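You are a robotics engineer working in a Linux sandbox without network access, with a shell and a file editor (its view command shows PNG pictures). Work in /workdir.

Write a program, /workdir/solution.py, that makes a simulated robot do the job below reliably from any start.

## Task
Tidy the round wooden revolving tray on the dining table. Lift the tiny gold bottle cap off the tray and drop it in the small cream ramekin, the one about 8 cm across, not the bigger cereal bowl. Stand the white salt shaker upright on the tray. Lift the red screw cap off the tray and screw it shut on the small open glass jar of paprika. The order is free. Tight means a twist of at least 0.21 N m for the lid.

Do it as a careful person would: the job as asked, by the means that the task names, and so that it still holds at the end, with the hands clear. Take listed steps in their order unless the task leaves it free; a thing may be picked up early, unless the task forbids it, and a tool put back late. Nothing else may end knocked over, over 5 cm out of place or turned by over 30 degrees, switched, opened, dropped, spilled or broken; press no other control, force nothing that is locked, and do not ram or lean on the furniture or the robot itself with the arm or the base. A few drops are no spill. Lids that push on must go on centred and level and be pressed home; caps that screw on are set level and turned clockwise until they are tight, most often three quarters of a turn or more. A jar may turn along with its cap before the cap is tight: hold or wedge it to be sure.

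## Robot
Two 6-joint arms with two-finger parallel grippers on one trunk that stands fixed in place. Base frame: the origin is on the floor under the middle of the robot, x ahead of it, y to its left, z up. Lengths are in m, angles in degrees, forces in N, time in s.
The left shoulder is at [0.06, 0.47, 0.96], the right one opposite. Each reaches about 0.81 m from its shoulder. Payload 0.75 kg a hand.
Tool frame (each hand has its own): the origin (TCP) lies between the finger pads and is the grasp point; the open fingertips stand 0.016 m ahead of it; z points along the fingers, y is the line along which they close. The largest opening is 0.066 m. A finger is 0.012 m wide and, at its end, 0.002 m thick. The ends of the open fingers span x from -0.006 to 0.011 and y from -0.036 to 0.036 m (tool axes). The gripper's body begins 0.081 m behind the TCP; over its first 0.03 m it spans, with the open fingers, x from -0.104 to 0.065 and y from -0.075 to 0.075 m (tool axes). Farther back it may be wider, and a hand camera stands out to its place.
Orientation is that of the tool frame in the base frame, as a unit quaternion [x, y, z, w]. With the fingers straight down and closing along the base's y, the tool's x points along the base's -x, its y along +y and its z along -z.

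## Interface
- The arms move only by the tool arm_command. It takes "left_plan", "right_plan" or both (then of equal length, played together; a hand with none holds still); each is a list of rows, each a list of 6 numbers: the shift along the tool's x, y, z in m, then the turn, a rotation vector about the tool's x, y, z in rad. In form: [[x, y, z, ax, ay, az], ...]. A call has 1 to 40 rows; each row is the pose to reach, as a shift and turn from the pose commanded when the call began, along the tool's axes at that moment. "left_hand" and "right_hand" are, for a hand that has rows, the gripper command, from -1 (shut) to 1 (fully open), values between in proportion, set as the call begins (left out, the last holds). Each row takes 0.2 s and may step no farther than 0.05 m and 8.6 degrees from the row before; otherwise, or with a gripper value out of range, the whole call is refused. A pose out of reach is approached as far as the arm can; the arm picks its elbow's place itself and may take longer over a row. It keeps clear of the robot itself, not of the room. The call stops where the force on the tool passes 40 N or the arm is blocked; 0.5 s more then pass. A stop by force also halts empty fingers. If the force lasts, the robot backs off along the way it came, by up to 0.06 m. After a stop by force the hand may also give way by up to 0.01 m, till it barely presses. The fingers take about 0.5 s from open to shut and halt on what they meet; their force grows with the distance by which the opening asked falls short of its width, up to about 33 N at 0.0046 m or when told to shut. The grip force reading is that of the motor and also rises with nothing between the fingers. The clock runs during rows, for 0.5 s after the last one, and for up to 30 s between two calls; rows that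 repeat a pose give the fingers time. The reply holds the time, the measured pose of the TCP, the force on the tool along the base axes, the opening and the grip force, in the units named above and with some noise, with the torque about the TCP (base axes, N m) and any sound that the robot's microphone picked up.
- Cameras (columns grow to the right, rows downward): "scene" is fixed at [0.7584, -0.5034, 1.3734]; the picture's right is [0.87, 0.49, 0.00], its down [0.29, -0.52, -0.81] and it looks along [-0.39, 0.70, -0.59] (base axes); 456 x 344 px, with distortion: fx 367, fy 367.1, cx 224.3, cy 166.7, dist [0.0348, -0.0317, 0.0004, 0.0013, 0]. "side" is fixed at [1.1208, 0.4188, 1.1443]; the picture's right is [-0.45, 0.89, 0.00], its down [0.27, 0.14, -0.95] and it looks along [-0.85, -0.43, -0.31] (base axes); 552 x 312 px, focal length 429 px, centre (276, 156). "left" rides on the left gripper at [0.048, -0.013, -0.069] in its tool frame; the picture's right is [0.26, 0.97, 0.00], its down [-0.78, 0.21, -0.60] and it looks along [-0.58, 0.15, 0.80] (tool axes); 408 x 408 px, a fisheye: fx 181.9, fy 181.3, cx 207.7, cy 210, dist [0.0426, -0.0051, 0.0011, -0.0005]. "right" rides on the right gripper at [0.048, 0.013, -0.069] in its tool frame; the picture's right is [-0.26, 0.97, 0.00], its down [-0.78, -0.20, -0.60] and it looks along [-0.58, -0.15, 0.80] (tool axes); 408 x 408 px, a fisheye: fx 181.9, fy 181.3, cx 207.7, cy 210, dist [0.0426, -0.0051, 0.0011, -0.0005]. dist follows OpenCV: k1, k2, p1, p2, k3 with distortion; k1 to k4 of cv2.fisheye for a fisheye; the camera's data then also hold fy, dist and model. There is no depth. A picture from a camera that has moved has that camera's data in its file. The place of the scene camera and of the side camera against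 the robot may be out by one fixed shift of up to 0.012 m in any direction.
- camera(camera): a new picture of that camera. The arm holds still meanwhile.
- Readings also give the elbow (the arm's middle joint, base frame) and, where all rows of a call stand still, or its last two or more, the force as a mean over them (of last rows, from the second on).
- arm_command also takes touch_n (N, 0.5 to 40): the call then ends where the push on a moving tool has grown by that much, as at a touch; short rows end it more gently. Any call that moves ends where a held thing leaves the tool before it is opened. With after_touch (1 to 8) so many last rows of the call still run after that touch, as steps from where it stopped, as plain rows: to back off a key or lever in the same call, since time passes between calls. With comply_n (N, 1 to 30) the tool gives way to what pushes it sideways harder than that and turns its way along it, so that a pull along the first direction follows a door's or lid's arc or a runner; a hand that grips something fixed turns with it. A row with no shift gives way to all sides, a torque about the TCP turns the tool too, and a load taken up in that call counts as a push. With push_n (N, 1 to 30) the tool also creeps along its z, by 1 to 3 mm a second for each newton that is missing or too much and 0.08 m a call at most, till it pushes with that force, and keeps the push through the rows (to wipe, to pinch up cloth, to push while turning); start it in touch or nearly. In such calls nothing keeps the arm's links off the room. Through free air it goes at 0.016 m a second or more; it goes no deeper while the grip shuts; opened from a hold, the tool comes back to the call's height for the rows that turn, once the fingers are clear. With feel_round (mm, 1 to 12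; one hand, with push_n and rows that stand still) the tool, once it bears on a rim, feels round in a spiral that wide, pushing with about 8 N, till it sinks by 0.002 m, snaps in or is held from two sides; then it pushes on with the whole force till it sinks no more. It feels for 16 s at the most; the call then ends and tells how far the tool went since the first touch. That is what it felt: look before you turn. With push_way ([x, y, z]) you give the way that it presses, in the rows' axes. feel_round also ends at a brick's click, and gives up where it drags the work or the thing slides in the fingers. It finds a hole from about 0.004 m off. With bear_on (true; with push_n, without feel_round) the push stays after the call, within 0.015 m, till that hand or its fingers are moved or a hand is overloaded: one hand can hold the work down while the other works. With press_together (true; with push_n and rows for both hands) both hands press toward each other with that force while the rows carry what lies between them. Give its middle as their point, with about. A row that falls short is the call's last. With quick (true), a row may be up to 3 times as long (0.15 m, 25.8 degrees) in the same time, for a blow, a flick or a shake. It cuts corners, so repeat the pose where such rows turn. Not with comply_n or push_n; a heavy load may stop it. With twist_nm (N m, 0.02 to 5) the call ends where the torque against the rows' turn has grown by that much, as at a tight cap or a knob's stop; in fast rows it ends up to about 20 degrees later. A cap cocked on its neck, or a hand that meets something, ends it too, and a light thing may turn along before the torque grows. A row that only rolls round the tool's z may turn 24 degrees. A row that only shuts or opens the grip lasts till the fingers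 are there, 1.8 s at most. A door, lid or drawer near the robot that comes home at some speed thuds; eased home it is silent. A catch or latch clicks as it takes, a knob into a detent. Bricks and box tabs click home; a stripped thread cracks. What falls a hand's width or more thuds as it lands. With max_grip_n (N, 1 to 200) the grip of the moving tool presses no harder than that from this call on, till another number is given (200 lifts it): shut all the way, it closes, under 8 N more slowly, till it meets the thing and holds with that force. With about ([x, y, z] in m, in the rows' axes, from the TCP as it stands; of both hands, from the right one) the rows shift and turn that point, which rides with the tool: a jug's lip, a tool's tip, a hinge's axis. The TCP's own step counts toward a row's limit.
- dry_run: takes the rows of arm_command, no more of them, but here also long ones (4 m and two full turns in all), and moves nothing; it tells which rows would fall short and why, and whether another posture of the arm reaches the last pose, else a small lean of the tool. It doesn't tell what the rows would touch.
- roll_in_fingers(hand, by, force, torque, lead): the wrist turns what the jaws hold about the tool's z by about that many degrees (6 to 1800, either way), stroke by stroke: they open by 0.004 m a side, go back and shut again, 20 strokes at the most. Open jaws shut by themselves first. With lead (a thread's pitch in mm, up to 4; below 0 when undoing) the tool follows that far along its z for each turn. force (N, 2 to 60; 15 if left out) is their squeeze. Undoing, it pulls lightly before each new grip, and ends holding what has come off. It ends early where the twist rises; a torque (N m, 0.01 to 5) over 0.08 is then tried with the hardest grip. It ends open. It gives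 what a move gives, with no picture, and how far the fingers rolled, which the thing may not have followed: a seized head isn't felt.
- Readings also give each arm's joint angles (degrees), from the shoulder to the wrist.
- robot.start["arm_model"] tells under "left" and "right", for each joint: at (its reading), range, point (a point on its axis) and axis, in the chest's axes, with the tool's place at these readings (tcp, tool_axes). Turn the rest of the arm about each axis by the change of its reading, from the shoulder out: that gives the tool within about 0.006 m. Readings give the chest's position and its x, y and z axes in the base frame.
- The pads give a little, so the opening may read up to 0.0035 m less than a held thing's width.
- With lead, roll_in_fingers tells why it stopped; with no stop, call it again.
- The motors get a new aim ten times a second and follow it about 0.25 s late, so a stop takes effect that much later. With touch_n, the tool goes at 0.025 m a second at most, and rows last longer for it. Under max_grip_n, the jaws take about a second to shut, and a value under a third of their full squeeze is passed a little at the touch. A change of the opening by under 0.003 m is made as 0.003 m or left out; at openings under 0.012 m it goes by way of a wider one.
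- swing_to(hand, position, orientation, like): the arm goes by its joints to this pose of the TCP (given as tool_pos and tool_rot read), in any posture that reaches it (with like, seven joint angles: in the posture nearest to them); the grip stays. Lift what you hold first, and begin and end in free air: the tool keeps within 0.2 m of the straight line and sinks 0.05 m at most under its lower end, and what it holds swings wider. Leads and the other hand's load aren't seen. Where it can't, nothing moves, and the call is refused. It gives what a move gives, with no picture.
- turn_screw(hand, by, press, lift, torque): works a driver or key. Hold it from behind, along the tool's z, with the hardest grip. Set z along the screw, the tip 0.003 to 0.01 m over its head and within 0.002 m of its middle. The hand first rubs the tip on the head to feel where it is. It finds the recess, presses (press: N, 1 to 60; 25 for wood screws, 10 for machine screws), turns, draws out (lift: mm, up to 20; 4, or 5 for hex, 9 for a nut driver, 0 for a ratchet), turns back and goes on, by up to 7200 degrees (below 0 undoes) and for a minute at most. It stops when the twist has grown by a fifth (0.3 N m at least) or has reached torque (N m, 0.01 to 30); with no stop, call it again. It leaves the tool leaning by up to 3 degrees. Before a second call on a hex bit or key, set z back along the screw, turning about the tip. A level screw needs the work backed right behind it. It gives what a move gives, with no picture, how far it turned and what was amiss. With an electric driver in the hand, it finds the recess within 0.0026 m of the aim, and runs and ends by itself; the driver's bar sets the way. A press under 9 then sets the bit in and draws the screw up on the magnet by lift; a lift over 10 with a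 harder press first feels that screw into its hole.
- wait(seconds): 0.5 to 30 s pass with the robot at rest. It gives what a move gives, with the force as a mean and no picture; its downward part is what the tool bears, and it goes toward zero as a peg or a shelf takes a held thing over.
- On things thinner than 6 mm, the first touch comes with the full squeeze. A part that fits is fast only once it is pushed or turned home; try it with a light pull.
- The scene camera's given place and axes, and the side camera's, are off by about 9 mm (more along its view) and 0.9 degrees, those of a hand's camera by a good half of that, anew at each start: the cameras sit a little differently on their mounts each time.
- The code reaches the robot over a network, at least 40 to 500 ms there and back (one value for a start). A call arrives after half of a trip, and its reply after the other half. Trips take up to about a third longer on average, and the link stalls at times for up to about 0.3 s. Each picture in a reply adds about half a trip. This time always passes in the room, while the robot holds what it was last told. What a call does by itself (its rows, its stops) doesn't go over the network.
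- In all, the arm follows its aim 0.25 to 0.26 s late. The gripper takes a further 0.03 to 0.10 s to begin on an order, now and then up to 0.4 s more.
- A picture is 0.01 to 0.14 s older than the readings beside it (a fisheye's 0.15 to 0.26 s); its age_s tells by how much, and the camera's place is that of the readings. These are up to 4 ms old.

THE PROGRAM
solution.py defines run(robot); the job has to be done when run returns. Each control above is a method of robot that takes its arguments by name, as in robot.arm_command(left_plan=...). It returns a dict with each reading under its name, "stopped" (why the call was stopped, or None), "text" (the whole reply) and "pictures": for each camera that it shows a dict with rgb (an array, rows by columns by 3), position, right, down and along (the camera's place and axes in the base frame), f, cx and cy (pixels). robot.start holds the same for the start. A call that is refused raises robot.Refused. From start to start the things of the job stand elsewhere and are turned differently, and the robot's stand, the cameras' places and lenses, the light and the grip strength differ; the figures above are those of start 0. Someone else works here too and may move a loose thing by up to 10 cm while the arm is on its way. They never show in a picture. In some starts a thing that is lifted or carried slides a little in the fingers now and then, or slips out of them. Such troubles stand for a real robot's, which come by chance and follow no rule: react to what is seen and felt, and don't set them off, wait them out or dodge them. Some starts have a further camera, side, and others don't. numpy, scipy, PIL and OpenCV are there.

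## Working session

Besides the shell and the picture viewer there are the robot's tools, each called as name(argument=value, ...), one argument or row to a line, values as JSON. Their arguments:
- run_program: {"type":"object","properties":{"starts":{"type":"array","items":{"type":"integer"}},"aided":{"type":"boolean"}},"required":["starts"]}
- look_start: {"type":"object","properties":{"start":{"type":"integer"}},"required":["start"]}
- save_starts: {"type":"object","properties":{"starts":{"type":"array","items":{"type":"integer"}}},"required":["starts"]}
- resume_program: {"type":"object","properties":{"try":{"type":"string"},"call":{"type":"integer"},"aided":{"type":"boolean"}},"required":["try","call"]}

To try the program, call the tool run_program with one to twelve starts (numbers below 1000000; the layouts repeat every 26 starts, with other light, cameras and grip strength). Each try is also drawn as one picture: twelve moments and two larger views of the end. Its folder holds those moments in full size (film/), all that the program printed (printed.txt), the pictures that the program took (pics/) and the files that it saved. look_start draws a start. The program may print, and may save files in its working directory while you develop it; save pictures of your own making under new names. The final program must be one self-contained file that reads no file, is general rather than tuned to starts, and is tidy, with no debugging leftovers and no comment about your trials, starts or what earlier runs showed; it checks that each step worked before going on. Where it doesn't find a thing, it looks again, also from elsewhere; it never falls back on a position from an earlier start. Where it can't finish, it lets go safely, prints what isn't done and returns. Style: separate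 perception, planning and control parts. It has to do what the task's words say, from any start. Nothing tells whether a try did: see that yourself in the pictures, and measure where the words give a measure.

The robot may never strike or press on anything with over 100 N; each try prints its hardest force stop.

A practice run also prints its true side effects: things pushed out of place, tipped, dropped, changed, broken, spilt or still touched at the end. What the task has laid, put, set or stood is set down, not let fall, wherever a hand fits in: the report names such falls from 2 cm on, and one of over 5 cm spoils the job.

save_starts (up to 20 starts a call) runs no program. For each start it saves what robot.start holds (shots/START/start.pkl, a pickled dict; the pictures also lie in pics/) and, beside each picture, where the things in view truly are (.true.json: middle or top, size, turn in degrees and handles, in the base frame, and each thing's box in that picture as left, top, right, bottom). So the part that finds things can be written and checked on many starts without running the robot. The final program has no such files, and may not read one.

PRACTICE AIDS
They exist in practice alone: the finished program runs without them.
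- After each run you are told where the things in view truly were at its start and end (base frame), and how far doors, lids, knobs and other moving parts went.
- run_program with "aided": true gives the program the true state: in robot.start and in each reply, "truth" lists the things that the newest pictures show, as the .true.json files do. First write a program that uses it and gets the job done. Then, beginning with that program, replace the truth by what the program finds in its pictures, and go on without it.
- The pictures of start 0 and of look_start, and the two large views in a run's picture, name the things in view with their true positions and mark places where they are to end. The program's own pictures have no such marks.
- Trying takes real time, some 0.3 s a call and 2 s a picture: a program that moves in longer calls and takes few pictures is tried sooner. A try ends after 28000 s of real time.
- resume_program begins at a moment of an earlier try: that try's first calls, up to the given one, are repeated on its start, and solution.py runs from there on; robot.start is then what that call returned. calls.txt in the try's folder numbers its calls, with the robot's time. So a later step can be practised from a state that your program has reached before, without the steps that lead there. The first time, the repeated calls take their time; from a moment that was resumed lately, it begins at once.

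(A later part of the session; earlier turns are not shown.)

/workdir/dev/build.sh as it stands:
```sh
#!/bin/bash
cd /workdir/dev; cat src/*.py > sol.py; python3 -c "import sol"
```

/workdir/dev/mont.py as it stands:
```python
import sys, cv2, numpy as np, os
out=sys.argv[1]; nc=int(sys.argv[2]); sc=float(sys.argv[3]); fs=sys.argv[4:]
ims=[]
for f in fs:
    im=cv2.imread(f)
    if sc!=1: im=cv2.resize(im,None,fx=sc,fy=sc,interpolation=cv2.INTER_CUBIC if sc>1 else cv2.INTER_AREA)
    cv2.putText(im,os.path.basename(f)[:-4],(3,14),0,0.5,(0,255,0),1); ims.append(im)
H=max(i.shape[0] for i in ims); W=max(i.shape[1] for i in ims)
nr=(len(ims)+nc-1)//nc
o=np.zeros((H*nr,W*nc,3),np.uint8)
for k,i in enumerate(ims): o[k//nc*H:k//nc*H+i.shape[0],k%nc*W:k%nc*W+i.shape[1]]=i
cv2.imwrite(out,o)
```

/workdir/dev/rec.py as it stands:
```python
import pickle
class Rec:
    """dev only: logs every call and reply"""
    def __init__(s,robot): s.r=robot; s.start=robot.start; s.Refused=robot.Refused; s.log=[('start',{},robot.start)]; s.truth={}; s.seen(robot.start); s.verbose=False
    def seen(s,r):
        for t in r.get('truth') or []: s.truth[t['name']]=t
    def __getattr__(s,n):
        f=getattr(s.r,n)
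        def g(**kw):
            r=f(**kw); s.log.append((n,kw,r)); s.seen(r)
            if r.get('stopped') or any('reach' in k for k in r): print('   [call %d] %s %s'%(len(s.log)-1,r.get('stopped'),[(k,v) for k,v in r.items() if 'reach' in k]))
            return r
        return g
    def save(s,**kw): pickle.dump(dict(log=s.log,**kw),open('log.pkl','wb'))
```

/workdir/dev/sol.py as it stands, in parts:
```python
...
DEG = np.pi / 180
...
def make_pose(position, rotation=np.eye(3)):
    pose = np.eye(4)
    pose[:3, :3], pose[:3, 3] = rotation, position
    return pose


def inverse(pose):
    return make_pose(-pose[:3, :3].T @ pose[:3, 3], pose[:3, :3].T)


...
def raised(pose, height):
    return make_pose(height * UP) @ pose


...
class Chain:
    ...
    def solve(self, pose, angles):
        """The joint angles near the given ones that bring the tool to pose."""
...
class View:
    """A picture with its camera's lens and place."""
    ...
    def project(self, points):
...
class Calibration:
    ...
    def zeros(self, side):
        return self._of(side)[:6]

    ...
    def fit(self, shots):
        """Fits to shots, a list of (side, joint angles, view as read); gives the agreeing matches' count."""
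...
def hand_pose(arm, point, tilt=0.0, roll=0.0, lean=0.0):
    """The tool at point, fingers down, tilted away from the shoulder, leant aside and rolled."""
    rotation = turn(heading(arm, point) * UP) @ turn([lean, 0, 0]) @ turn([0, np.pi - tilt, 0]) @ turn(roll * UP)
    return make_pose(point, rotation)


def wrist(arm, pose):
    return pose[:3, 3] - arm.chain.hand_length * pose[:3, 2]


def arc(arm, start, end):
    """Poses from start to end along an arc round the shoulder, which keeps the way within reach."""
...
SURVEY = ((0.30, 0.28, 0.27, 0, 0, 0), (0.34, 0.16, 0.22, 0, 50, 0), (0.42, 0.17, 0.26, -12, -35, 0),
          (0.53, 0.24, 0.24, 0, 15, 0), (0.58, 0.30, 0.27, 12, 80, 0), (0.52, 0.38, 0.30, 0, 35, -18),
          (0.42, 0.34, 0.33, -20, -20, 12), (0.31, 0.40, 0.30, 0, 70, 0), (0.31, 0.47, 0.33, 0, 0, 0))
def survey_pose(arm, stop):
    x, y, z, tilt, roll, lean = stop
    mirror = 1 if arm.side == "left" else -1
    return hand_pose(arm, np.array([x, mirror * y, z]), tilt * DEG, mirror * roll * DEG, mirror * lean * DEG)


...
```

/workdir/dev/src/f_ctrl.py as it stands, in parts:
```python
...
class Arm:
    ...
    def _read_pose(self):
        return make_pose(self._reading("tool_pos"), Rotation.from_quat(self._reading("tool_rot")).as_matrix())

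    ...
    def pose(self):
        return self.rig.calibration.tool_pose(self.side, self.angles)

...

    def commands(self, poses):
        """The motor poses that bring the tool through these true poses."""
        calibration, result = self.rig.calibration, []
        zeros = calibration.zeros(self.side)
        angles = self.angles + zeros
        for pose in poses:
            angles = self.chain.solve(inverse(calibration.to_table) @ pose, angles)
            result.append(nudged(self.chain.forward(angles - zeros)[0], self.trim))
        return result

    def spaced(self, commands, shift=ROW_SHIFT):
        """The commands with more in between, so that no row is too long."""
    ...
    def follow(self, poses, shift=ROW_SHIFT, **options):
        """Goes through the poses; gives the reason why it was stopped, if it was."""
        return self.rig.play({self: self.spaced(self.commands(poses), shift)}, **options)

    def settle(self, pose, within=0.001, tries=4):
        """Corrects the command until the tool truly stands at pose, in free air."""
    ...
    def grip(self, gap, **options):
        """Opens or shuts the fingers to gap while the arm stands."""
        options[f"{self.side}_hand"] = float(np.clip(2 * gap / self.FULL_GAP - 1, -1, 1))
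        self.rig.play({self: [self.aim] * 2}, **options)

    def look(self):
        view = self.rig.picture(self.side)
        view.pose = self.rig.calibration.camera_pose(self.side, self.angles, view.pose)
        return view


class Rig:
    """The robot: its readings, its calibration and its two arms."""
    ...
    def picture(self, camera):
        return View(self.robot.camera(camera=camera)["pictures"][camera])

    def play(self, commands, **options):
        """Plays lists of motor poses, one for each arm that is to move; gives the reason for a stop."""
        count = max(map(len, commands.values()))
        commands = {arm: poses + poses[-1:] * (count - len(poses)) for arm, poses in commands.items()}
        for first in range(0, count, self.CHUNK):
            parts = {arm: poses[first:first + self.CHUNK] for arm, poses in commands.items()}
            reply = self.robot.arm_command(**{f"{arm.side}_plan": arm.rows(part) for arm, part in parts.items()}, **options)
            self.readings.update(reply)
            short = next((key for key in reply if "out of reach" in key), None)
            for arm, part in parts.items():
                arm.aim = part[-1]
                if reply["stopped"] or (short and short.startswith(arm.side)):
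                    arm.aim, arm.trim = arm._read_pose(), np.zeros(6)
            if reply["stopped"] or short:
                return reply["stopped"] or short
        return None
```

```bash
cd /workdir; python3 - <<'E'
import sys; sys.path.insert(0,'/workdir/dev')
import pickle, numpy as np, cv2
from sol import *
np.set_printoptions(precision=3,suppress=True,linewidth=200)
D=pickle.load(open('runs/007_start7/log.pkl','rb'))
for i in (1,30,32):
    n,kw,r=D['log'][i]; print(i,n,{k:(np.array(v)[[0,1,-1]] if 'plan' in k else v) for k,v in kw.items()}); print({k:v for k,v in r.items() if 'pos' in k or 'joint a' in k})
ims=[]
for run in ('007_start7','007_start6'):
    D=pickle.load(open(f'runs/{run}/log.pkl','rb'))
    for n,s,p,v,T in D['views']:
        V=View.__new__(View); V.__dict__=v; im=V.rgb[:,:,::-1].copy()
        for name,r,h in (('spice jar',0.018,0.1),('lid',0.0195,0.045),('bottle cap',0.0145,0.031),('ramekin',0.04,0.041),('salt shaker',0.021,0)):
            c=T[name]['centre']; a=np.linspace(0,6.28,16)
            for u in V.project(np.c_[c[0]+r*np.cos(a),c[1]+r*np.sin(a),a*0+h]): cv2.circle(im,tuple(np.round(u).astype(int)),0,(0,255,0),-1)
        ims.append(im)
ims=ims[9:]+ims[:3]
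cv2.imwrite('dev/s1.png',np.vstack([np.hstack(ims[k:k+4]) for k in (0,4,8)]))
E
```

```text
1 arm_command {'left_plan': array([[ 0.02 , -0.014,  0.007,  0.   , -0.002,  0.134],
       [ 0.04 , -0.026,  0.015,  0.   , -0.004,  0.267],
       [ 0.102, -0.051,  0.037,  0.001, -0.009,  0.668]]), 'right_plan': array([[-0.003, -0.036, -0.005, -0.002, -0.002, -0.074],
       [-0.004, -0.072, -0.01 , -0.004, -0.004, -0.148],
       [ 0.054, -0.293, -0.046, -0.016, -0.023, -0.668]])}
{'left_tool_pos': [0.3028, 0.2819, 1.0163], 'left_joint angles': [38.0, -8.8, 0.0, 108.3, -0.3, 81.0, 0.2], 'right_tool_pos': [0.4625, -0.139, 1.0286], 'right_joint angles': [39.3, 57.0, 0.0, 2.1, 0.6, 126.7, 2.4], 'chest position': [0.0001, -0.0001, 0.9599]}
30 arm_command {'left_plan': array([[ 0.018, -0.035,  0.014,  0.003, -0.004,  0.1  ],
       [ 0.037, -0.07 ,  0.028,  0.007, -0.009,  0.201],
       [ 0.047, -0.278,  0.133,  0.033, -0.006,  0.937]])}
{'left_tool_pos': [-0.0356, 0.0395, 0.858], 'left_joint angles': [103.4, 23.5, 0.0, 97.4, -2.2, 56.5, 15.0], 'right_tool_pos': [0.4854, -0.1616, 1.0222], 'right_joint angles': [35.9, 56.6, 0.0, 4.3, 0.1, 124.9, -6.3], 'chest position': [0.0001, -0.0001, 0.9599]}
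32 arm_command {'left_plan': array([[ 0.005, -0.042,  0.013, -0.003, -0.004,  0.081],
       [ 0.01 , -0.084,  0.026, -0.006, -0.008,  0.161],
       [ 0.002,  0.002,  0.055, -0.002, -0.   , -0.004]])}
{'left_tool_pos': [-0.0629, 0.0428, 0.8496], 'left_joint angles': [106.9, 25.0, 0.0, 96.7, -2.3, 55.8, 15.1], 'right_tool_pos': [0.4854, -0.1617, 1.0227], 'right_joint angles': [35.9, 56.6, 0.0, 4.3, 0.1, 124.9, -6.3], 'chest position': [0.0001, -0.0001, 0.9599]}
```

View /workdir/dev/s1.png

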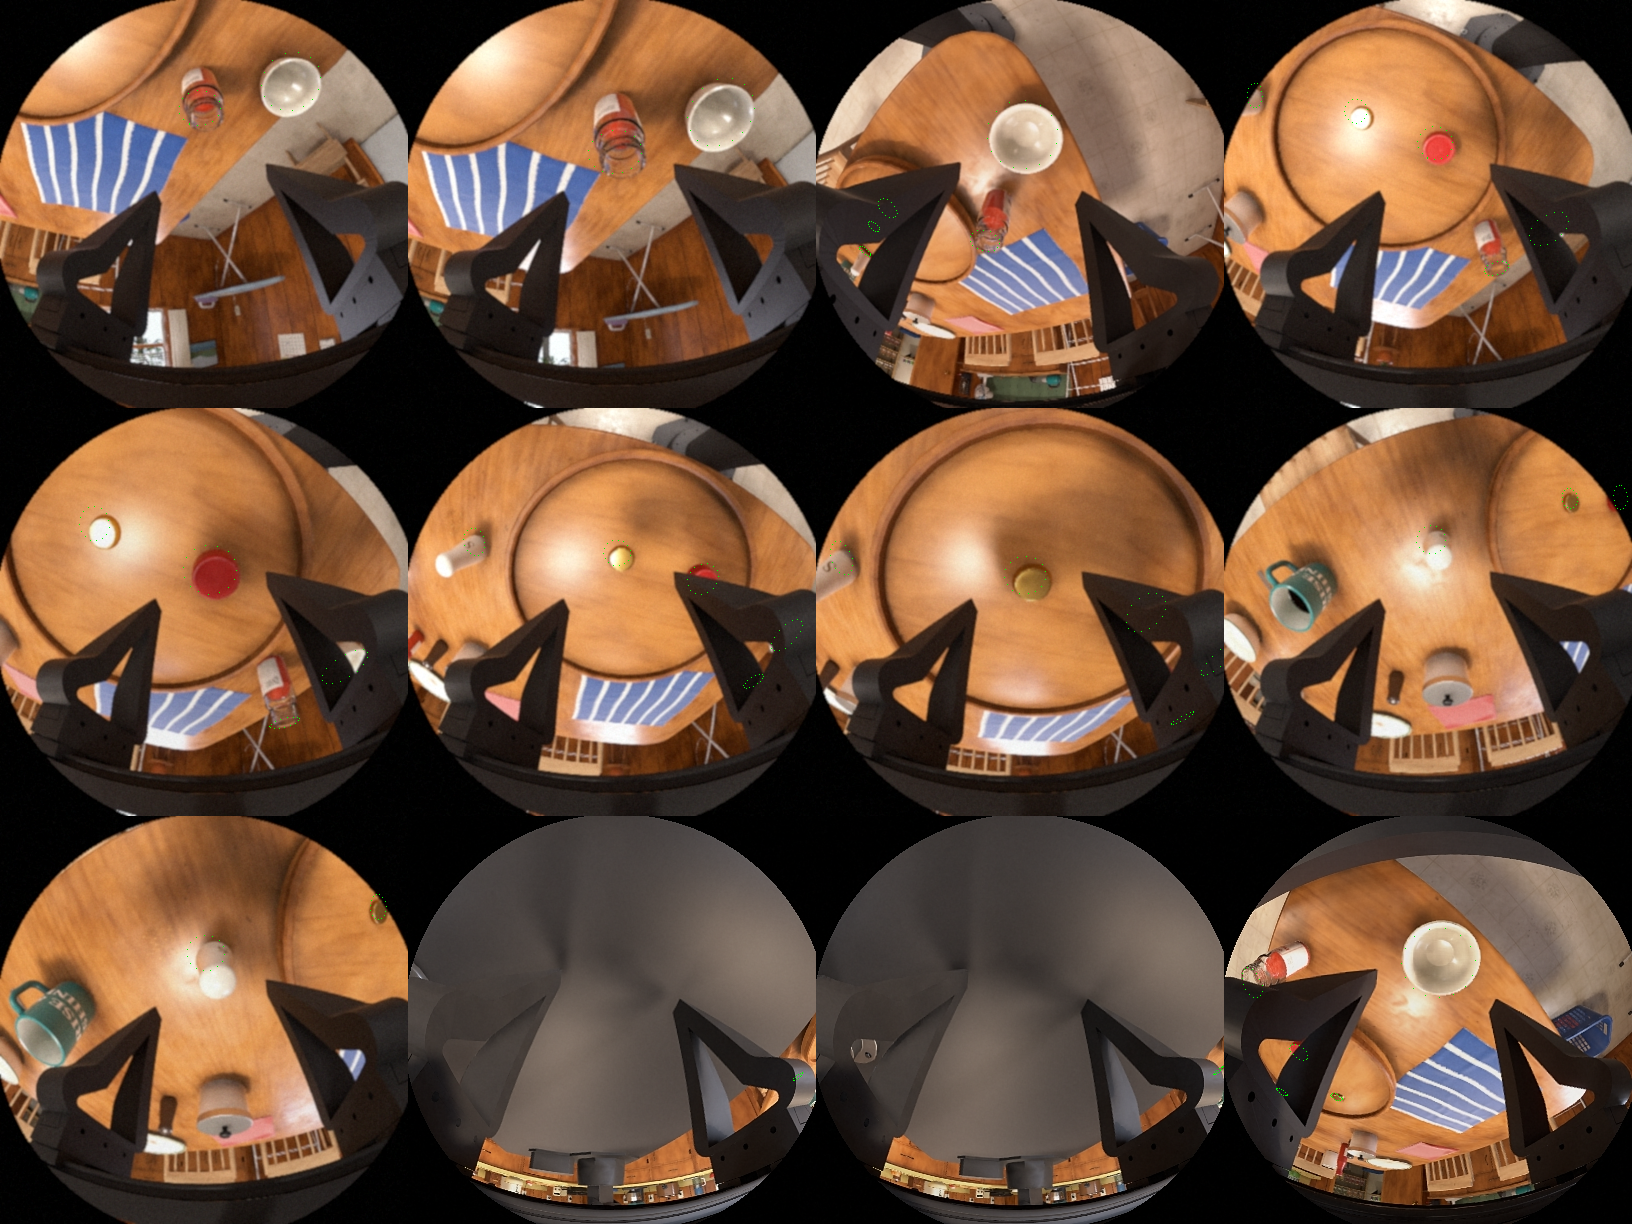

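```bash
cd /workdir/dev/src; python3 - <<'E'
s=open('f_ctrl.py').read()
s=s.replace('''            for arm, part in parts.items():
                arm.aim = part[-1]
                if reply["stopped"] or (short and short.startswith(arm.side)):
                    arm.aim, arm.trim = arm._read_pose(), np.zeros(6)
            if reply["stopped"] or short:
                return reply["stopped"] or short
        return None
''','''            stop = reply["stopped"] or short
            for arm, part in parts.items():
                arm.aim = part[-1]
                if stop:
                    arm.resume()
            if stop:
                return stop
        return None
''')
s=s.replace('''    def commands(self, poses):''','''    def resume(self):
        """Takes the command up again from where the arm stands."""
        self.aim, self.trim = self._read_pose(), np.zeros(6)

    def swing(self, pose):
        """Goes to pose joint by joint with the elbow bent upward, also out of a full stretch."""
        target = inverse(self.rig.calibration.to_table) @ pose
        angles = self.chain.solve(target, np.r_[self.angles[0], 0, 90 * DEG, 0, 90 * DEG, 0])
        like = np.zeros(7)
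        like[self.chain.index] = angles / DEG
        self.rig.readings.update(self.rig.robot.swing_to(
            hand=self.side, position=target[:3, 3].tolist(), like=like.tolist(),
            orientation=Rotation.from_matrix(target[:3, :3]).as_quat().tolist()))
        self.aim, self.trim = target, np.zeros(6)

    def commands(self, poses):''')
open('f_ctrl.py','w').write(s)
E
cd /workdir; dev/build.sh
cat > dev/exp.py <<'E'
import sys,time,pickle,os
from sol import *
from rec import Rec
np.set_printoptions(precision=2,suppress=True,linewidth=200)
def tilt_for(arm,p):
    for t in range(0,75,3):
        if np.linalg.norm(wrist(arm,hand_pose(arm,p,t*DEG))-arm.shoulder)<0.585: return t*DEG
def survey(rig):
    shots=[]
    for a in rig.arms.values():
        if a.angles[2]<30*DEG: a.swing(survey_pose(a,SURVEY[0]))
    for stop in SURVEY:
        rig.play({a:a.spaced(a.commands(arc(a,a.pose,survey_pose(a,stop))+[survey_pose(a,stop)])) for a in rig.arms.values()})
        for s,a in rig.arms.items(): shots.append((s,a.angles,rig.picture(s)))
    t=time.time(); n=rig.calibration.fit(shots); v=rig.calibration.values
    print('calib',n,round(time.time()-t,1),'call',len(rig.robot.log)-1,'table',v[-1]*1000)
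    for k in (0,12): print(v[k:k+6]/DEG,v[k+6:k+9]*1000,v[k+9:k+12]/DEG)
    return shots
def red_blob(view,c,z):
    g=np.arange(-0.04,0.04,0.0005); G=np.stack(list(np.meshgrid(g+c[0],g+c[1]))+[np.full((len(g),)*2,z)],-1)
    uv=view.project(G).astype(np.float32); im=cv2.remap(view.rgb,uv[...,0],uv[...,1],1); h=cv2.cvtColor(im,cv2.COLOR_RGB2HSV)
    m=((h[...,0]<6)|(h[...,0]>170))&(h[...,1]>50); return G[m].mean(0)
def tp(robot,n): return np.array(robot.truth[n]['centre'])-[0,0,0.75]
def go(a,P): a.follow(arc(a,a.pose,P)+[P])
def show(tag,a):
    r=a.rig.readings; T=a.rig.robot.truth; s=a.side
    print(f'{len(a.rig.robot.log)-1:3d} {tag}',r['time'],'tcp',a.pose[:3,3]*1000,'ax',a.pose[:2,2]/DEG,'q6 %.0f'%(a.angles[5]/DEG),'F',r[s+'_force'],'T',r[s+'_torque'],'gap',r[s+'_finger_gap'],r[s+'_grasp_force'],
      '\n         ',*[f"{n} {T[n]['centre']} y{T[n]['yaw']:.0f} t{T[n]['tilt']}" for n in ('lid','spice jar')],[l for l in r['text'].split('\n') if not l.startswith(('left_','right_','time','chest')) and 'allow a turn' not in l])
def resumed(robot,run):
    D=pickle.load(open(f'/workdir/runs/{run}/log.pkl','rb')); st=dict(D['log'][0][2]); 
    robot=Rec(robot); new=robot.start; 
    for n,kw,r in D['log']:
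        if r.get('time',0)>new.get('time',1e9)+1e-6: break
        st.update(r); robot.seen(r)
    st.update(new); st['arm_model']=D['log'][0][2]['arm_model']; st['chest position']=D['log'][0][2]['chest position']; robot.start=st; robot.seen(new); robot.log=[('start',{},st)]
    rig=Rig(robot); rig.calibration.values=D['values']; return robot,rig,D
E
cat > solution.py <<'E'
import sys; sys.path.insert(0,'/workdir/dev')
from exp import *
def run(robot):
    robot=Rec(robot); rig=Rig(robot); shots=[]; off=None
    try:
        shots=survey(rig); a=rig.arms['left']
        for h in (0.14,0.08):
            c=tp(robot,'lid'); P=hand_pose(a,np.r_[c[:2],h]); go(a,P); a.settle(P,0.002); v=a.look(); c=tp(robot,'lid'); m=red_blob(v,c,0.036); off=m-c; off[2]=0; print('off',off*1000)
        a.grip(0.055)
        P=hand_pose(a,np.r_[m[:2],0.062]); a.follow([P]); a.settle(P); show('above',a)
        P=hand_pose(a,np.r_[m[:2],0.046]); a.follow([P]); a.settle(P); show('down',a); a.look()
        a.grip(0); show('shut',a); a.look()
        P=raised(P,0.11); a.follow([P]); show('up',a); a.look()
        j=tp(robot,'spice jar')+off
        P=hand_pose(a,np.r_[j[:2],0.14]); go(a,P); a.settle(P); a.look(); show('over',a)
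        d=tp(robot,'spice jar')-tp(robot,'lid'); d[2]=0; print(d*1000)
        P=make_pose(d)@raised(P,-0.015); a.follow([P]); a.settle(P); a.look(); show('over2',a); rig.picture('side')
    finally:
        robot.save(shots=[(s,q,v.__dict__) for s,q,v in shots],values=rig.calibration.values,off=off)
E

```

```text
(no output)
```

run_program(
  starts=[8],
  aided=true,
)

```text
start 8: the program ran to its end; ended at 61 s after 60 calls; force stops 0; side effects: spice jar/cap is still touched; picture: runs/008_start8/film.png
truly, at the start (base frame, m): bottle cap middle [0.606, 0.175, 0.78], turned 36.0 degrees; ramekin middle [0.442, 0.327, 0.77], turned -34.0 degrees; salt shaker middle [0.635, -0.134, 0.791], turned -159.0 degrees; middle of the revolving tray top [0.54, 0.097, 0.777], turned 45.0 degrees; spice jar middle [0.256, 0.174, 0.8], turned 153.0 degrees; lid middle [0.455, 0.111, 0.786], turned 45.0 degrees; revolving tray top middle [0.54, 0.097, 0.772], turned to -0.0 degrees (shut 0.0, open 360.0); blue dish cloth middle [0.656, 0.403, 0.751], its own corners [[0.878, 0.412, 0.751], [0.655, 0.617, 0.752], [0.445, 0.396, 0.751], [0.669, 0.192, 0.751]], 100% lying open
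truly, at the end (base frame, m): bottle cap middle [0.606, 0.175, 0.78], turned 36.0 degrees; ramekin middle [0.442, 0.327, 0.77], turned -34.0 degrees; salt shaker middle [0.635, -0.134, 0.791], turned -159.0 degrees; middle of the revolving tray top [0.54, 0.097, 0.777], turned 45.0 degrees; spice jar middle [0.256, 0.174, 0.8], turned 153.0 degrees; lid middle [0.257, 0.175, 0.867], turned 31.0 degrees; revolving tray top middle [0.54, 0.097, 0.772], turned to 0.1 degrees (shut 0.0, open 360.0)
truly, parts that move: revolving tray top turns from 0 (shut) to 360 (open) degrees: -0 at the start, -0 to 0.1 on the way, 0.1 at the end
calib 4813 4.8 call 27 table -2.2179663803831176
[-0.34  0.2   0.14 -0.58  0.26 -0.17] [-1.86  2.99  2.99] [-0.2  -0.1  -0.01]
[ 0.69  0.04  0.22 -0.68 -2.33  1.73] [-2.45 -0.05  3.48] [-0.39 -0.12  0.05]
off [1.74 4.22 0.  ]
off [2.07 3.76 0.  ]
 39 above 44.5 tcp [456.89 116.25  58.83] ax [0.02 0.15] q6 0 F [3.4, -1.4, 2.4] T [0.17, 0.3, -0.03] gap 0.055 0.1 
          lid [0.455, 0.111, 0.786] y45 t0 spice jar [0.256, 0.174, 0.8] y153 t0 []
 44 down 48.7 tcp [455.32 115.48  42.94] ax [-0.34  0.15] q6 0 F [-5.0, 4.1, 3.8] T [0.2, 0.26, -0.01] gap 0.055 0.1 
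          lid [0.455, 0.111, 0.786] y45 t0 spice jar [0.256, 0.174, 0.8] y153 t0 []
 46 shut 50.6 tcp [455.33 115.58  43.05] ax [-0.41  0.3 ] q6 0 F [-13.4, 12.1, 2.0] T [-0.22, -0.22, 0.03] gap 0.038 32.4 
          lid [0.455, 0.111, 0.786] y45 t0 spice jar [0.256, 0.174, 0.8] y153 t0 []
 48 up 52.0 tcp [452.57 116.66 130.05] ax [-2.11  1.6 ] q6 0 F [1.2, -0.4, -8.4] T [-0.21, -0.18, -0.04] gap 0.0379 33.0 
          lid [0.452, 0.113, 0.873] y45 t2 spice jar [0.256, 0.174, 0.8] y153 t0 []
 55 over 57.6 tcp [257.61 177.74 140.6 ] ax [ 0.04 -0.25] q6 0 F [3.3, -6.1, -4.7] T [0.33, 0.1, -0.02] gap 0.0379 32.7 
          lid [0.257, 0.175, 0.883] y31 t1 spice jar [0.256, 0.174, 0.8] y153 t0 []
[-1. -1.  0.]
 59 over2 60.4 tcp [257.33 176.78 125.13] ax [-0.02 -0.1 ] q6 0 F [-2.0, 2.8, 3.3] T [-0.23, -0.21, -0.03] gap 0.0379 33.1 
          lid [0.257, 0.174, 0.867] y31 t0 spice jar [0.256, 0.174, 0.8] y153 t0 []
```

```bash
cd /workdir; python3 dev/mont.py dev/s1.png 3 1.4 $(ls runs/008_start8/pics/*.png | tail -6)
```

```text
(no output)
```

View /workdir/dev/s1.png

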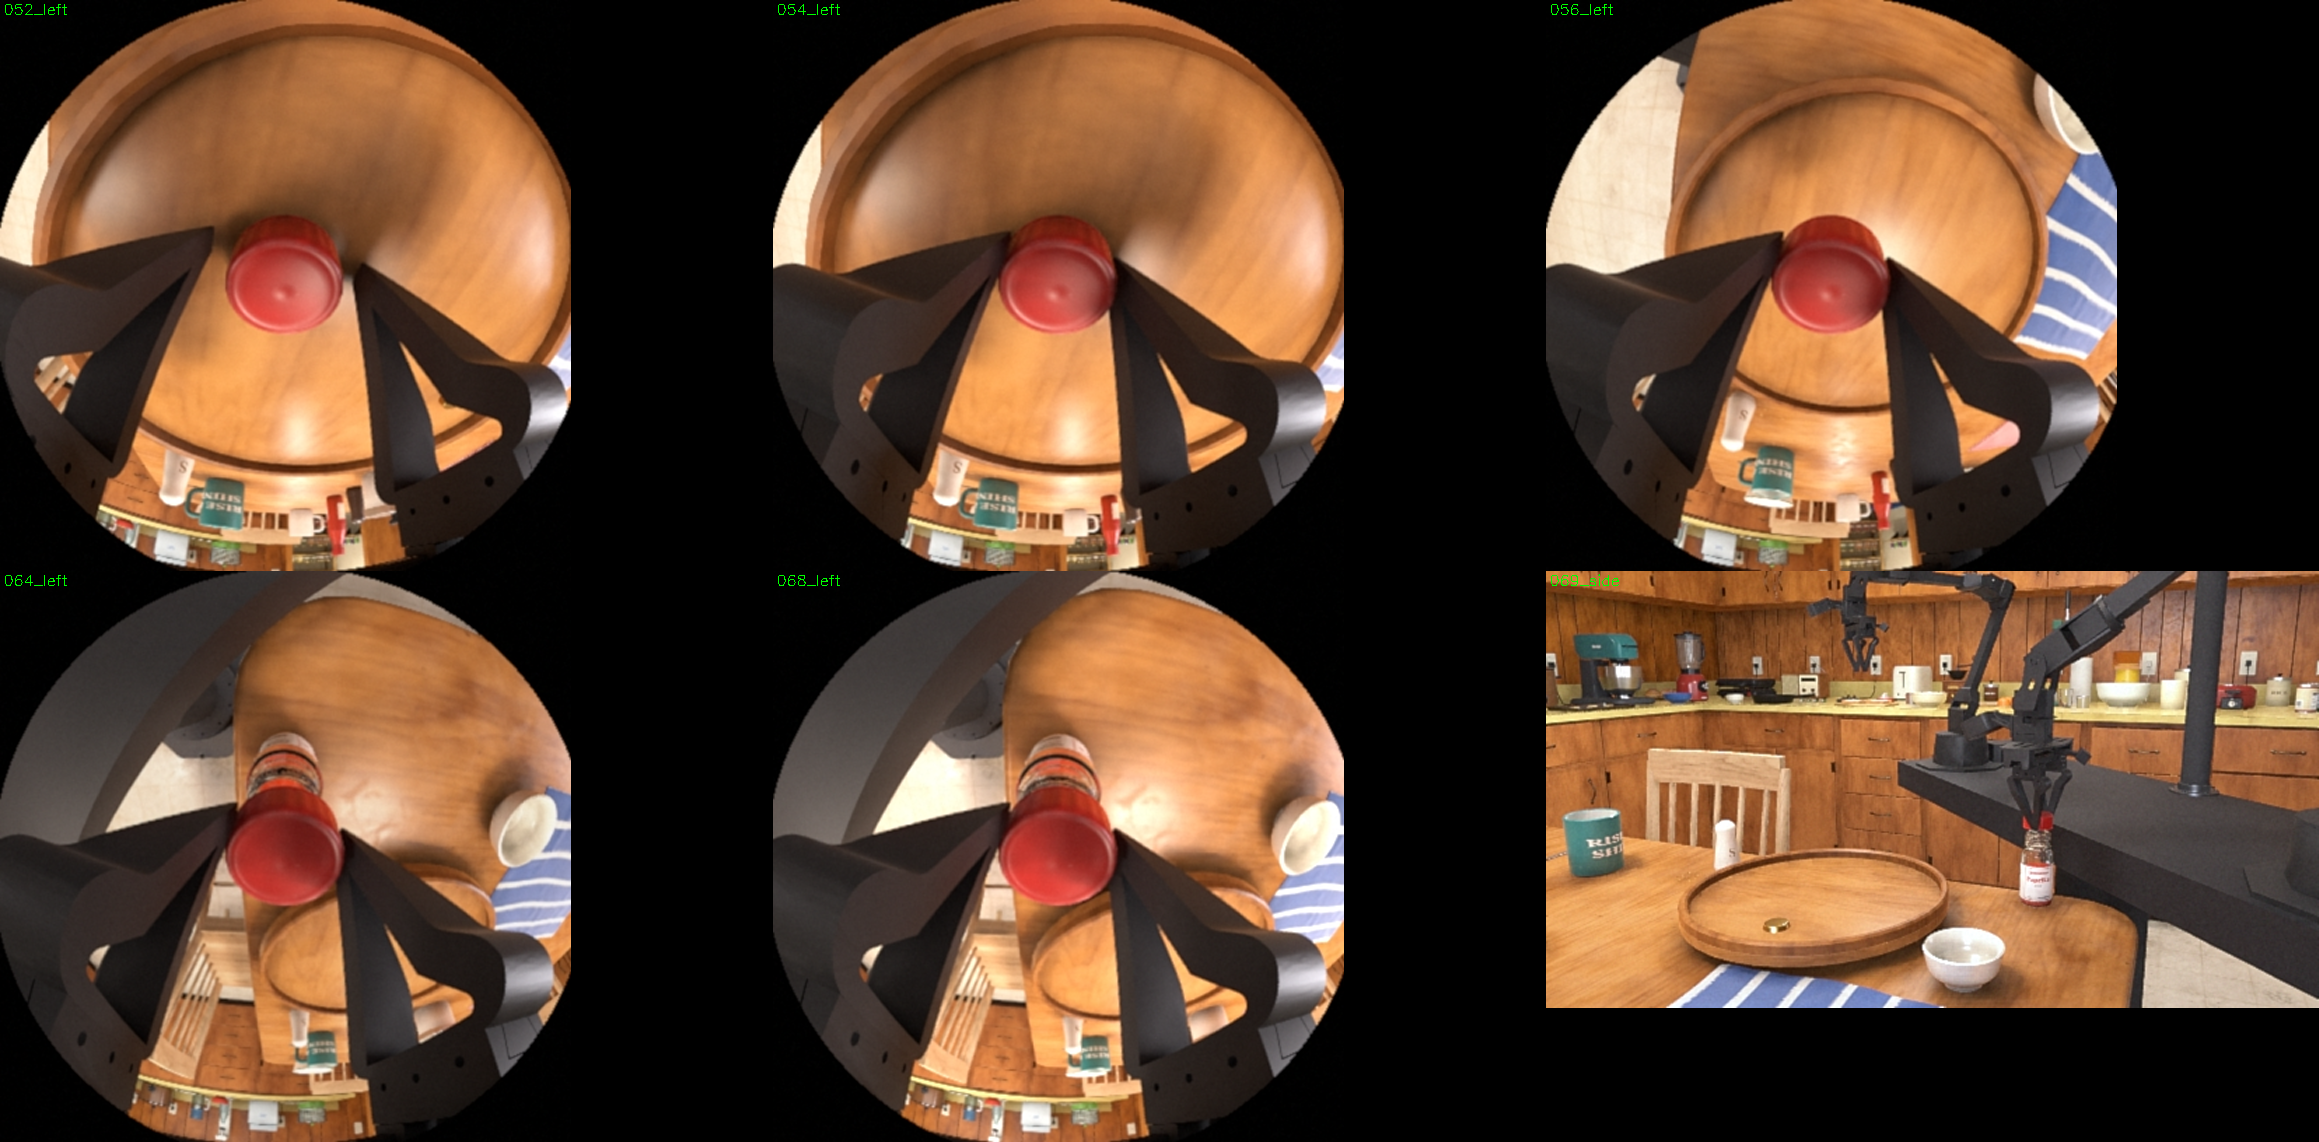

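```bash
cd /workdir; tail -4 runs/008_start8/calls.txt; cat > solution.py <<'E'
import sys; sys.path.insert(0,'/workdir/dev')
from exp import *
def run(robot):
    robot,rig,D=resumed(robot,'008_start8'); a=rig.arms['left']; show('start',a)
    def cmd(rows,**kw):
        r=robot.arm_command(left_plan=rows,**kw); rig.readings.update(r); return r
    roll=lambda deg,n: [[0,0,0,0,0,deg*DEG*(k+1)/n] for k in range(n)]
    cmd(roll(-160,8)); show('back',a)
    for k in range(7):
        cmd([[0,0,0.004,0,0,0]]); show('down',a)
    a.look()
    for k in range(10):
        cmd(roll(32,2),twist_nm=0.3); show('turn',a)
    a.look(); rig.picture('side')
    print(robot.truth['lid'])
E

```

```text
57 59.5 s arm_command
58 60.4 s arm_command
59 60.5 s camera
60 60.7 s camera
```

resume_program(
  try="runs/008_start8",
  call=59,
  aided=true,
)

```text
start 8: the program ran to its end; ended at 80 s after 21 calls; force stops 0; side effects: spice jar/cap is still touched; picture: runs/009_start8/film.png
truly, at the start (base frame, m): bottle cap middle [0.606, 0.175, 0.78], turned 36.0 degrees; ramekin middle [0.442, 0.327, 0.77], turned -34.0 degrees; salt shaker middle [0.635, -0.134, 0.791], turned -159.0 degrees; middle of the revolving tray top [0.54, 0.097, 0.777], turned 45.0 degrees; spice jar middle [0.256, 0.174, 0.8], turned 153.0 degrees; lid middle [0.455, 0.111, 0.786], turned 45.0 degrees; revolving tray top middle [0.54, 0.097, 0.772], turned to -0.0 degrees (shut 0.0, open 360.0); blue dish cloth middle [0.656, 0.403, 0.751], its own corners [[0.878, 0.412, 0.751], [0.655, 0.617, 0.752], [0.445, 0.396, 0.751], [0.669, 0.192, 0.751]], 100% lying open
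truly, at the end (base frame, m): bottle cap middle [0.606, 0.175, 0.78], turned 36.0 degrees; ramekin middle [0.442, 0.327, 0.77], turned -34.0 degrees; salt shaker middle [0.635, -0.134, 0.791], turned -159.0 degrees; middle of the revolving tray top [0.54, 0.097, 0.777], turned 45.0 degrees; spice jar middle [0.255, 0.17, 0.8], turned 80.0 degrees; lid middle [0.256, 0.171, 0.845], turned -129.0 degrees; revolving tray top middle [0.54, 0.097, 0.772], turned to 0.1 degrees (shut 0.0, open 360.0)
truly, parts that move: revolving tray top turns from 0 (shut) to 360 (open) degrees: -0 at the start, -0 to 0.1 on the way, 0.1 at the end
56, 0.175, 0.848] y-169 t1 spice jar [0.256, 0.175, 0.8] y153 t1 []
  8 down 68.6 tcp [257.42 174.72 105.44] ax [ 0.27 -0.44] q6 161 F [-1.1, 0.4, 24.8] T [0.54, 0.49, -0.12] gap 0.038 32.8 
          lid [0.257, 0.173, 0.848] y-169 t2 spice jar [0.256, 0.174, 0.801] y153 t2 []
 10 turn 69.9 tcp [258.71 172.92 105.12] ax [ 0.61 -0.96] q6 129 F [0.7, -1.4, 21.1] T [0.24, 0.44, 0.1] gap 0.038 33.2 
          lid [0.258, 0.171, 0.848] y160 t3 spice jar [0.259, 0.172, 0.801] y138 t3 []
 11 turn 71.0 tcp [258.5  172.52 104.91] ax [ 0.4  -1.19] q6 97 F [-0.4, -0.2, 17.0] T [-0.16, 0.03, 0.02] gap 0.038 32.5 
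          lid [0.258, 0.17, 0.848] y127 t3 spice jar [0.26, 0.171, 0.801] y126 t3 []
 12 turn 72.0 tcp [258.81 173.22 104.72] ax [ 0.64 -0.92] q6 66 F [-0.2, 2.0, 16.1] T [-0.04, 0.11, 0.11] gap 0.0379 33.0 
          lid [0.259, 0.171, 0.847] y96 t2 spice jar [0.261, 0.171, 0.801] y121 t2 []
 13 turn 73.0 tcp [258.7  173.42 104.42] ax [ 0.51 -0.98] q6 33 F [0.4, 1.4, 16.3] T [-0.08, 0.14, 0.1] gap 0.0379 33.2 
          lid [0.259, 0.171, 0.847] y63 t2 spice jar [0.26, 0.17, 0.801] y115 t2 []
 14 turn 74.0 tcp [259.19 173.53 103.72] ax [ 0.62 -1.1 ] q6 1 F [-0.7, 1.4, 15.3] T [-0.15, -0.06, 0.15] gap 0.0379 32.6 
          lid [0.259, 0.17, 0.847] y31 t2 spice jar [0.26, 0.169, 0.801] y112 t2 []
 15 turn 75.0 tcp [258.99 173.63 103.52] ax [ 0.57 -1.01] q6 -31 F [-0.6, 3.2, 12.2] T [-0.11, -0.11, 0.08] gap 0.0379 33.1 
          lid [0.258, 0.17, 0.846] y-1 t2 spice jar [0.259, 0.169, 0.801] y108 t2 []
 16 turn 76.1 tcp [258.5  173.33 103.22] ax [ 0.52 -0.96] q6 -63 F [-0.6, 1.0, 13.8] T [-0.11, -0.07, 0.11] gap 0.0379 33.2 
          lid [0.258, 0.17, 0.846] y-33 t2 spice jar [0.258, 0.169, 0.801] y103 t2 []
 17 turn 77.1 tcp [258.5  173.12 102.92] ax [ 0.61 -0.99] q6 -95 F [0.1, 0.8, 13.6] T [-0.02, -0.05, 0.05] gap 0.0379 32.6 
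          lid [0.258, 0.17, 0.846] y-65 t2 spice jar [0.258, 0.169, 0.801] y99 t2 []
 18 turn 78.1 tcp [258.19 173.03 102.72] ax [ 0.45 -1.09] q6 -127 F [0.3, -0.4, 12.6] T [-0.11, -0.09, 0.03] gap 0.0379 33.4 
          lid [0.257, 0.17, 0.845] y-97 t2 spice jar [0.257, 0.169, 0.8] y94 t2 []
 19 turn 79.2 tcp [257.19 173.02 102.32] ax [ 0.32 -1.02] q6 -159 F [-0.4, -1.5, 15.6] T [0.09, -0.09, 0.12] gap 0.038 33.3 
          lid [0.256, 0.171, 0.845] y-129 t1 spice jar [0.255, 0.17, 0.8] y80 t1 []
{'name': 'lid', 'centre': [0.256, 0.171, 0.845], 'size': [0.039, 0.039, 0.018], 'yaw': -129.0, 'tilt': 1, 'foot_top_z': [0.835, 0.855]}
```

```bash
cd /workdir; cat $(ls -d runs/* | tail -1)/printed.txt | head -22
```

```text
  0 start 60.5 tcp [256.93 177.38 124.94] ax [0.04 0.  ] q6 0 F [-2.5, 3.4, 3.5] T [-0.2, -0.26, 0.0] gap 0.0379 33.0 
          lid [0.257, 0.174, 0.867] y31 t0 spice jar [0.256, 0.174, 0.8] y153 t0 ['taken']
  1 back 62.8 tcp [256.34 177.28 124.05] ax [-0.04  0.27] q6 160 F [-1.3, 2.5, 2.0] T [-0.25, -0.11, 0.04] gap 0.0379 33.3 
          lid [0.256, 0.175, 0.866] y-170 t0 spice jar [0.256, 0.174, 0.8] y153 t0 []
  2 down 63.6 tcp [256.53 176.88 122.35] ax [-0.04  0.27] q6 161 F [1.8, -0.4, 6.1] T [0.24, 0.24, -0.03] gap 0.0379 33.0 
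          lid [0.256, 0.175, 0.865] y-169 t0 spice jar [0.256, 0.174, 0.8] y153 t0 []
  3 down 64.5 tcp [256.6  176.49 118.34] ax [-0.03  0.1 ] q6 160 F [0.9, -1.8, 6.1] T [0.24, 0.21, 0.02] gap 0.0379 32.9 
          lid [0.256, 0.175, 0.861] y-169 t0 spice jar [0.256, 0.174, 0.8] y153 t0 []
  4 down 65.3 tcp [256.58 176.8  114.36] ax [-0.05  0.26] q6 161 F [1.0, -1.3, 5.9] T [0.25, 0.21, 0.0] gap 0.0379 32.6 
          lid [0.256, 0.175, 0.857] y-169 t0 spice jar [0.256, 0.174, 0.8] y153 t0 []
  5 down 66.1 tcp [256.55 176.91 109.56] ax [-0.06  0.26] q6 161 F [1.5, -1.5, 5.5] T [0.24, 0.2, -0.01] gap 0.0379 32.7 
          lid [0.256, 0.175, 0.852] y-169 t0 spice jar [0.256, 0.174, 0.8] y153 t0 []
  6 down 66.9 tcp [256.43 177.02 106.47] ax [-0.06  0.26] q6 161 F [0.7, -0.9, 6.5] T [0.29, 0.21, -0.01] gap 0.0379 32.8 
          lid [0.256, 0.175, 0.849] y-169 t0 spice jar [0.256, 0.176, 0.8] y153 t1 []
  7 down 67.8 tcp [256.62 176.72 105.47] ax [-0.06  0.26] q6 161 F [0.3, 0.9, 18.6] T [0.54, 0.44, -0.01] gap 0.0379 33.5 
          lid [0.256, 0.175, 0.848] y-169 t1 spice jar [0.256, 0.175, 0.8] y153 t1 []
  8 down 68.6 tcp [257.42 174.72 105.44] ax [ 0.27 -0.44] q6 161 F [-1.1, 0.4, 24.8] T [0.54, 0.49, -0.12] gap 0.038 32.8 
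          lid [0.257, 0.173, 0.848] y-169 t2 spice jar [0.256, 0.174, 0.801] y153 t2 []
 10 turn 69.9 tcp [258.71 172.92 105.12] ax [ 0.61 -0.96] q6 129 F [0.7, -1.4, 21.1] T [0.24, 0.44, 0.1] gap 0.038 33.2 
          lid [0.258, 0.171, 0.848] y160 t3 spice jar [0.259, 0.172, 0.801] y138 t3 []
 11 turn 71.0 tcp [258.5  172.52 104.91] ax [ 0.4  -1.19] q6 97 F [-0.4, -0.2, 17.0] T [-0.16, 0.03, 0.02] gap 0.038 32.5 
          lid [0.258, 0.17, 0.848] y127 t3 spice jar [0.26, 0.171, 0.801] y126 t3 []
```

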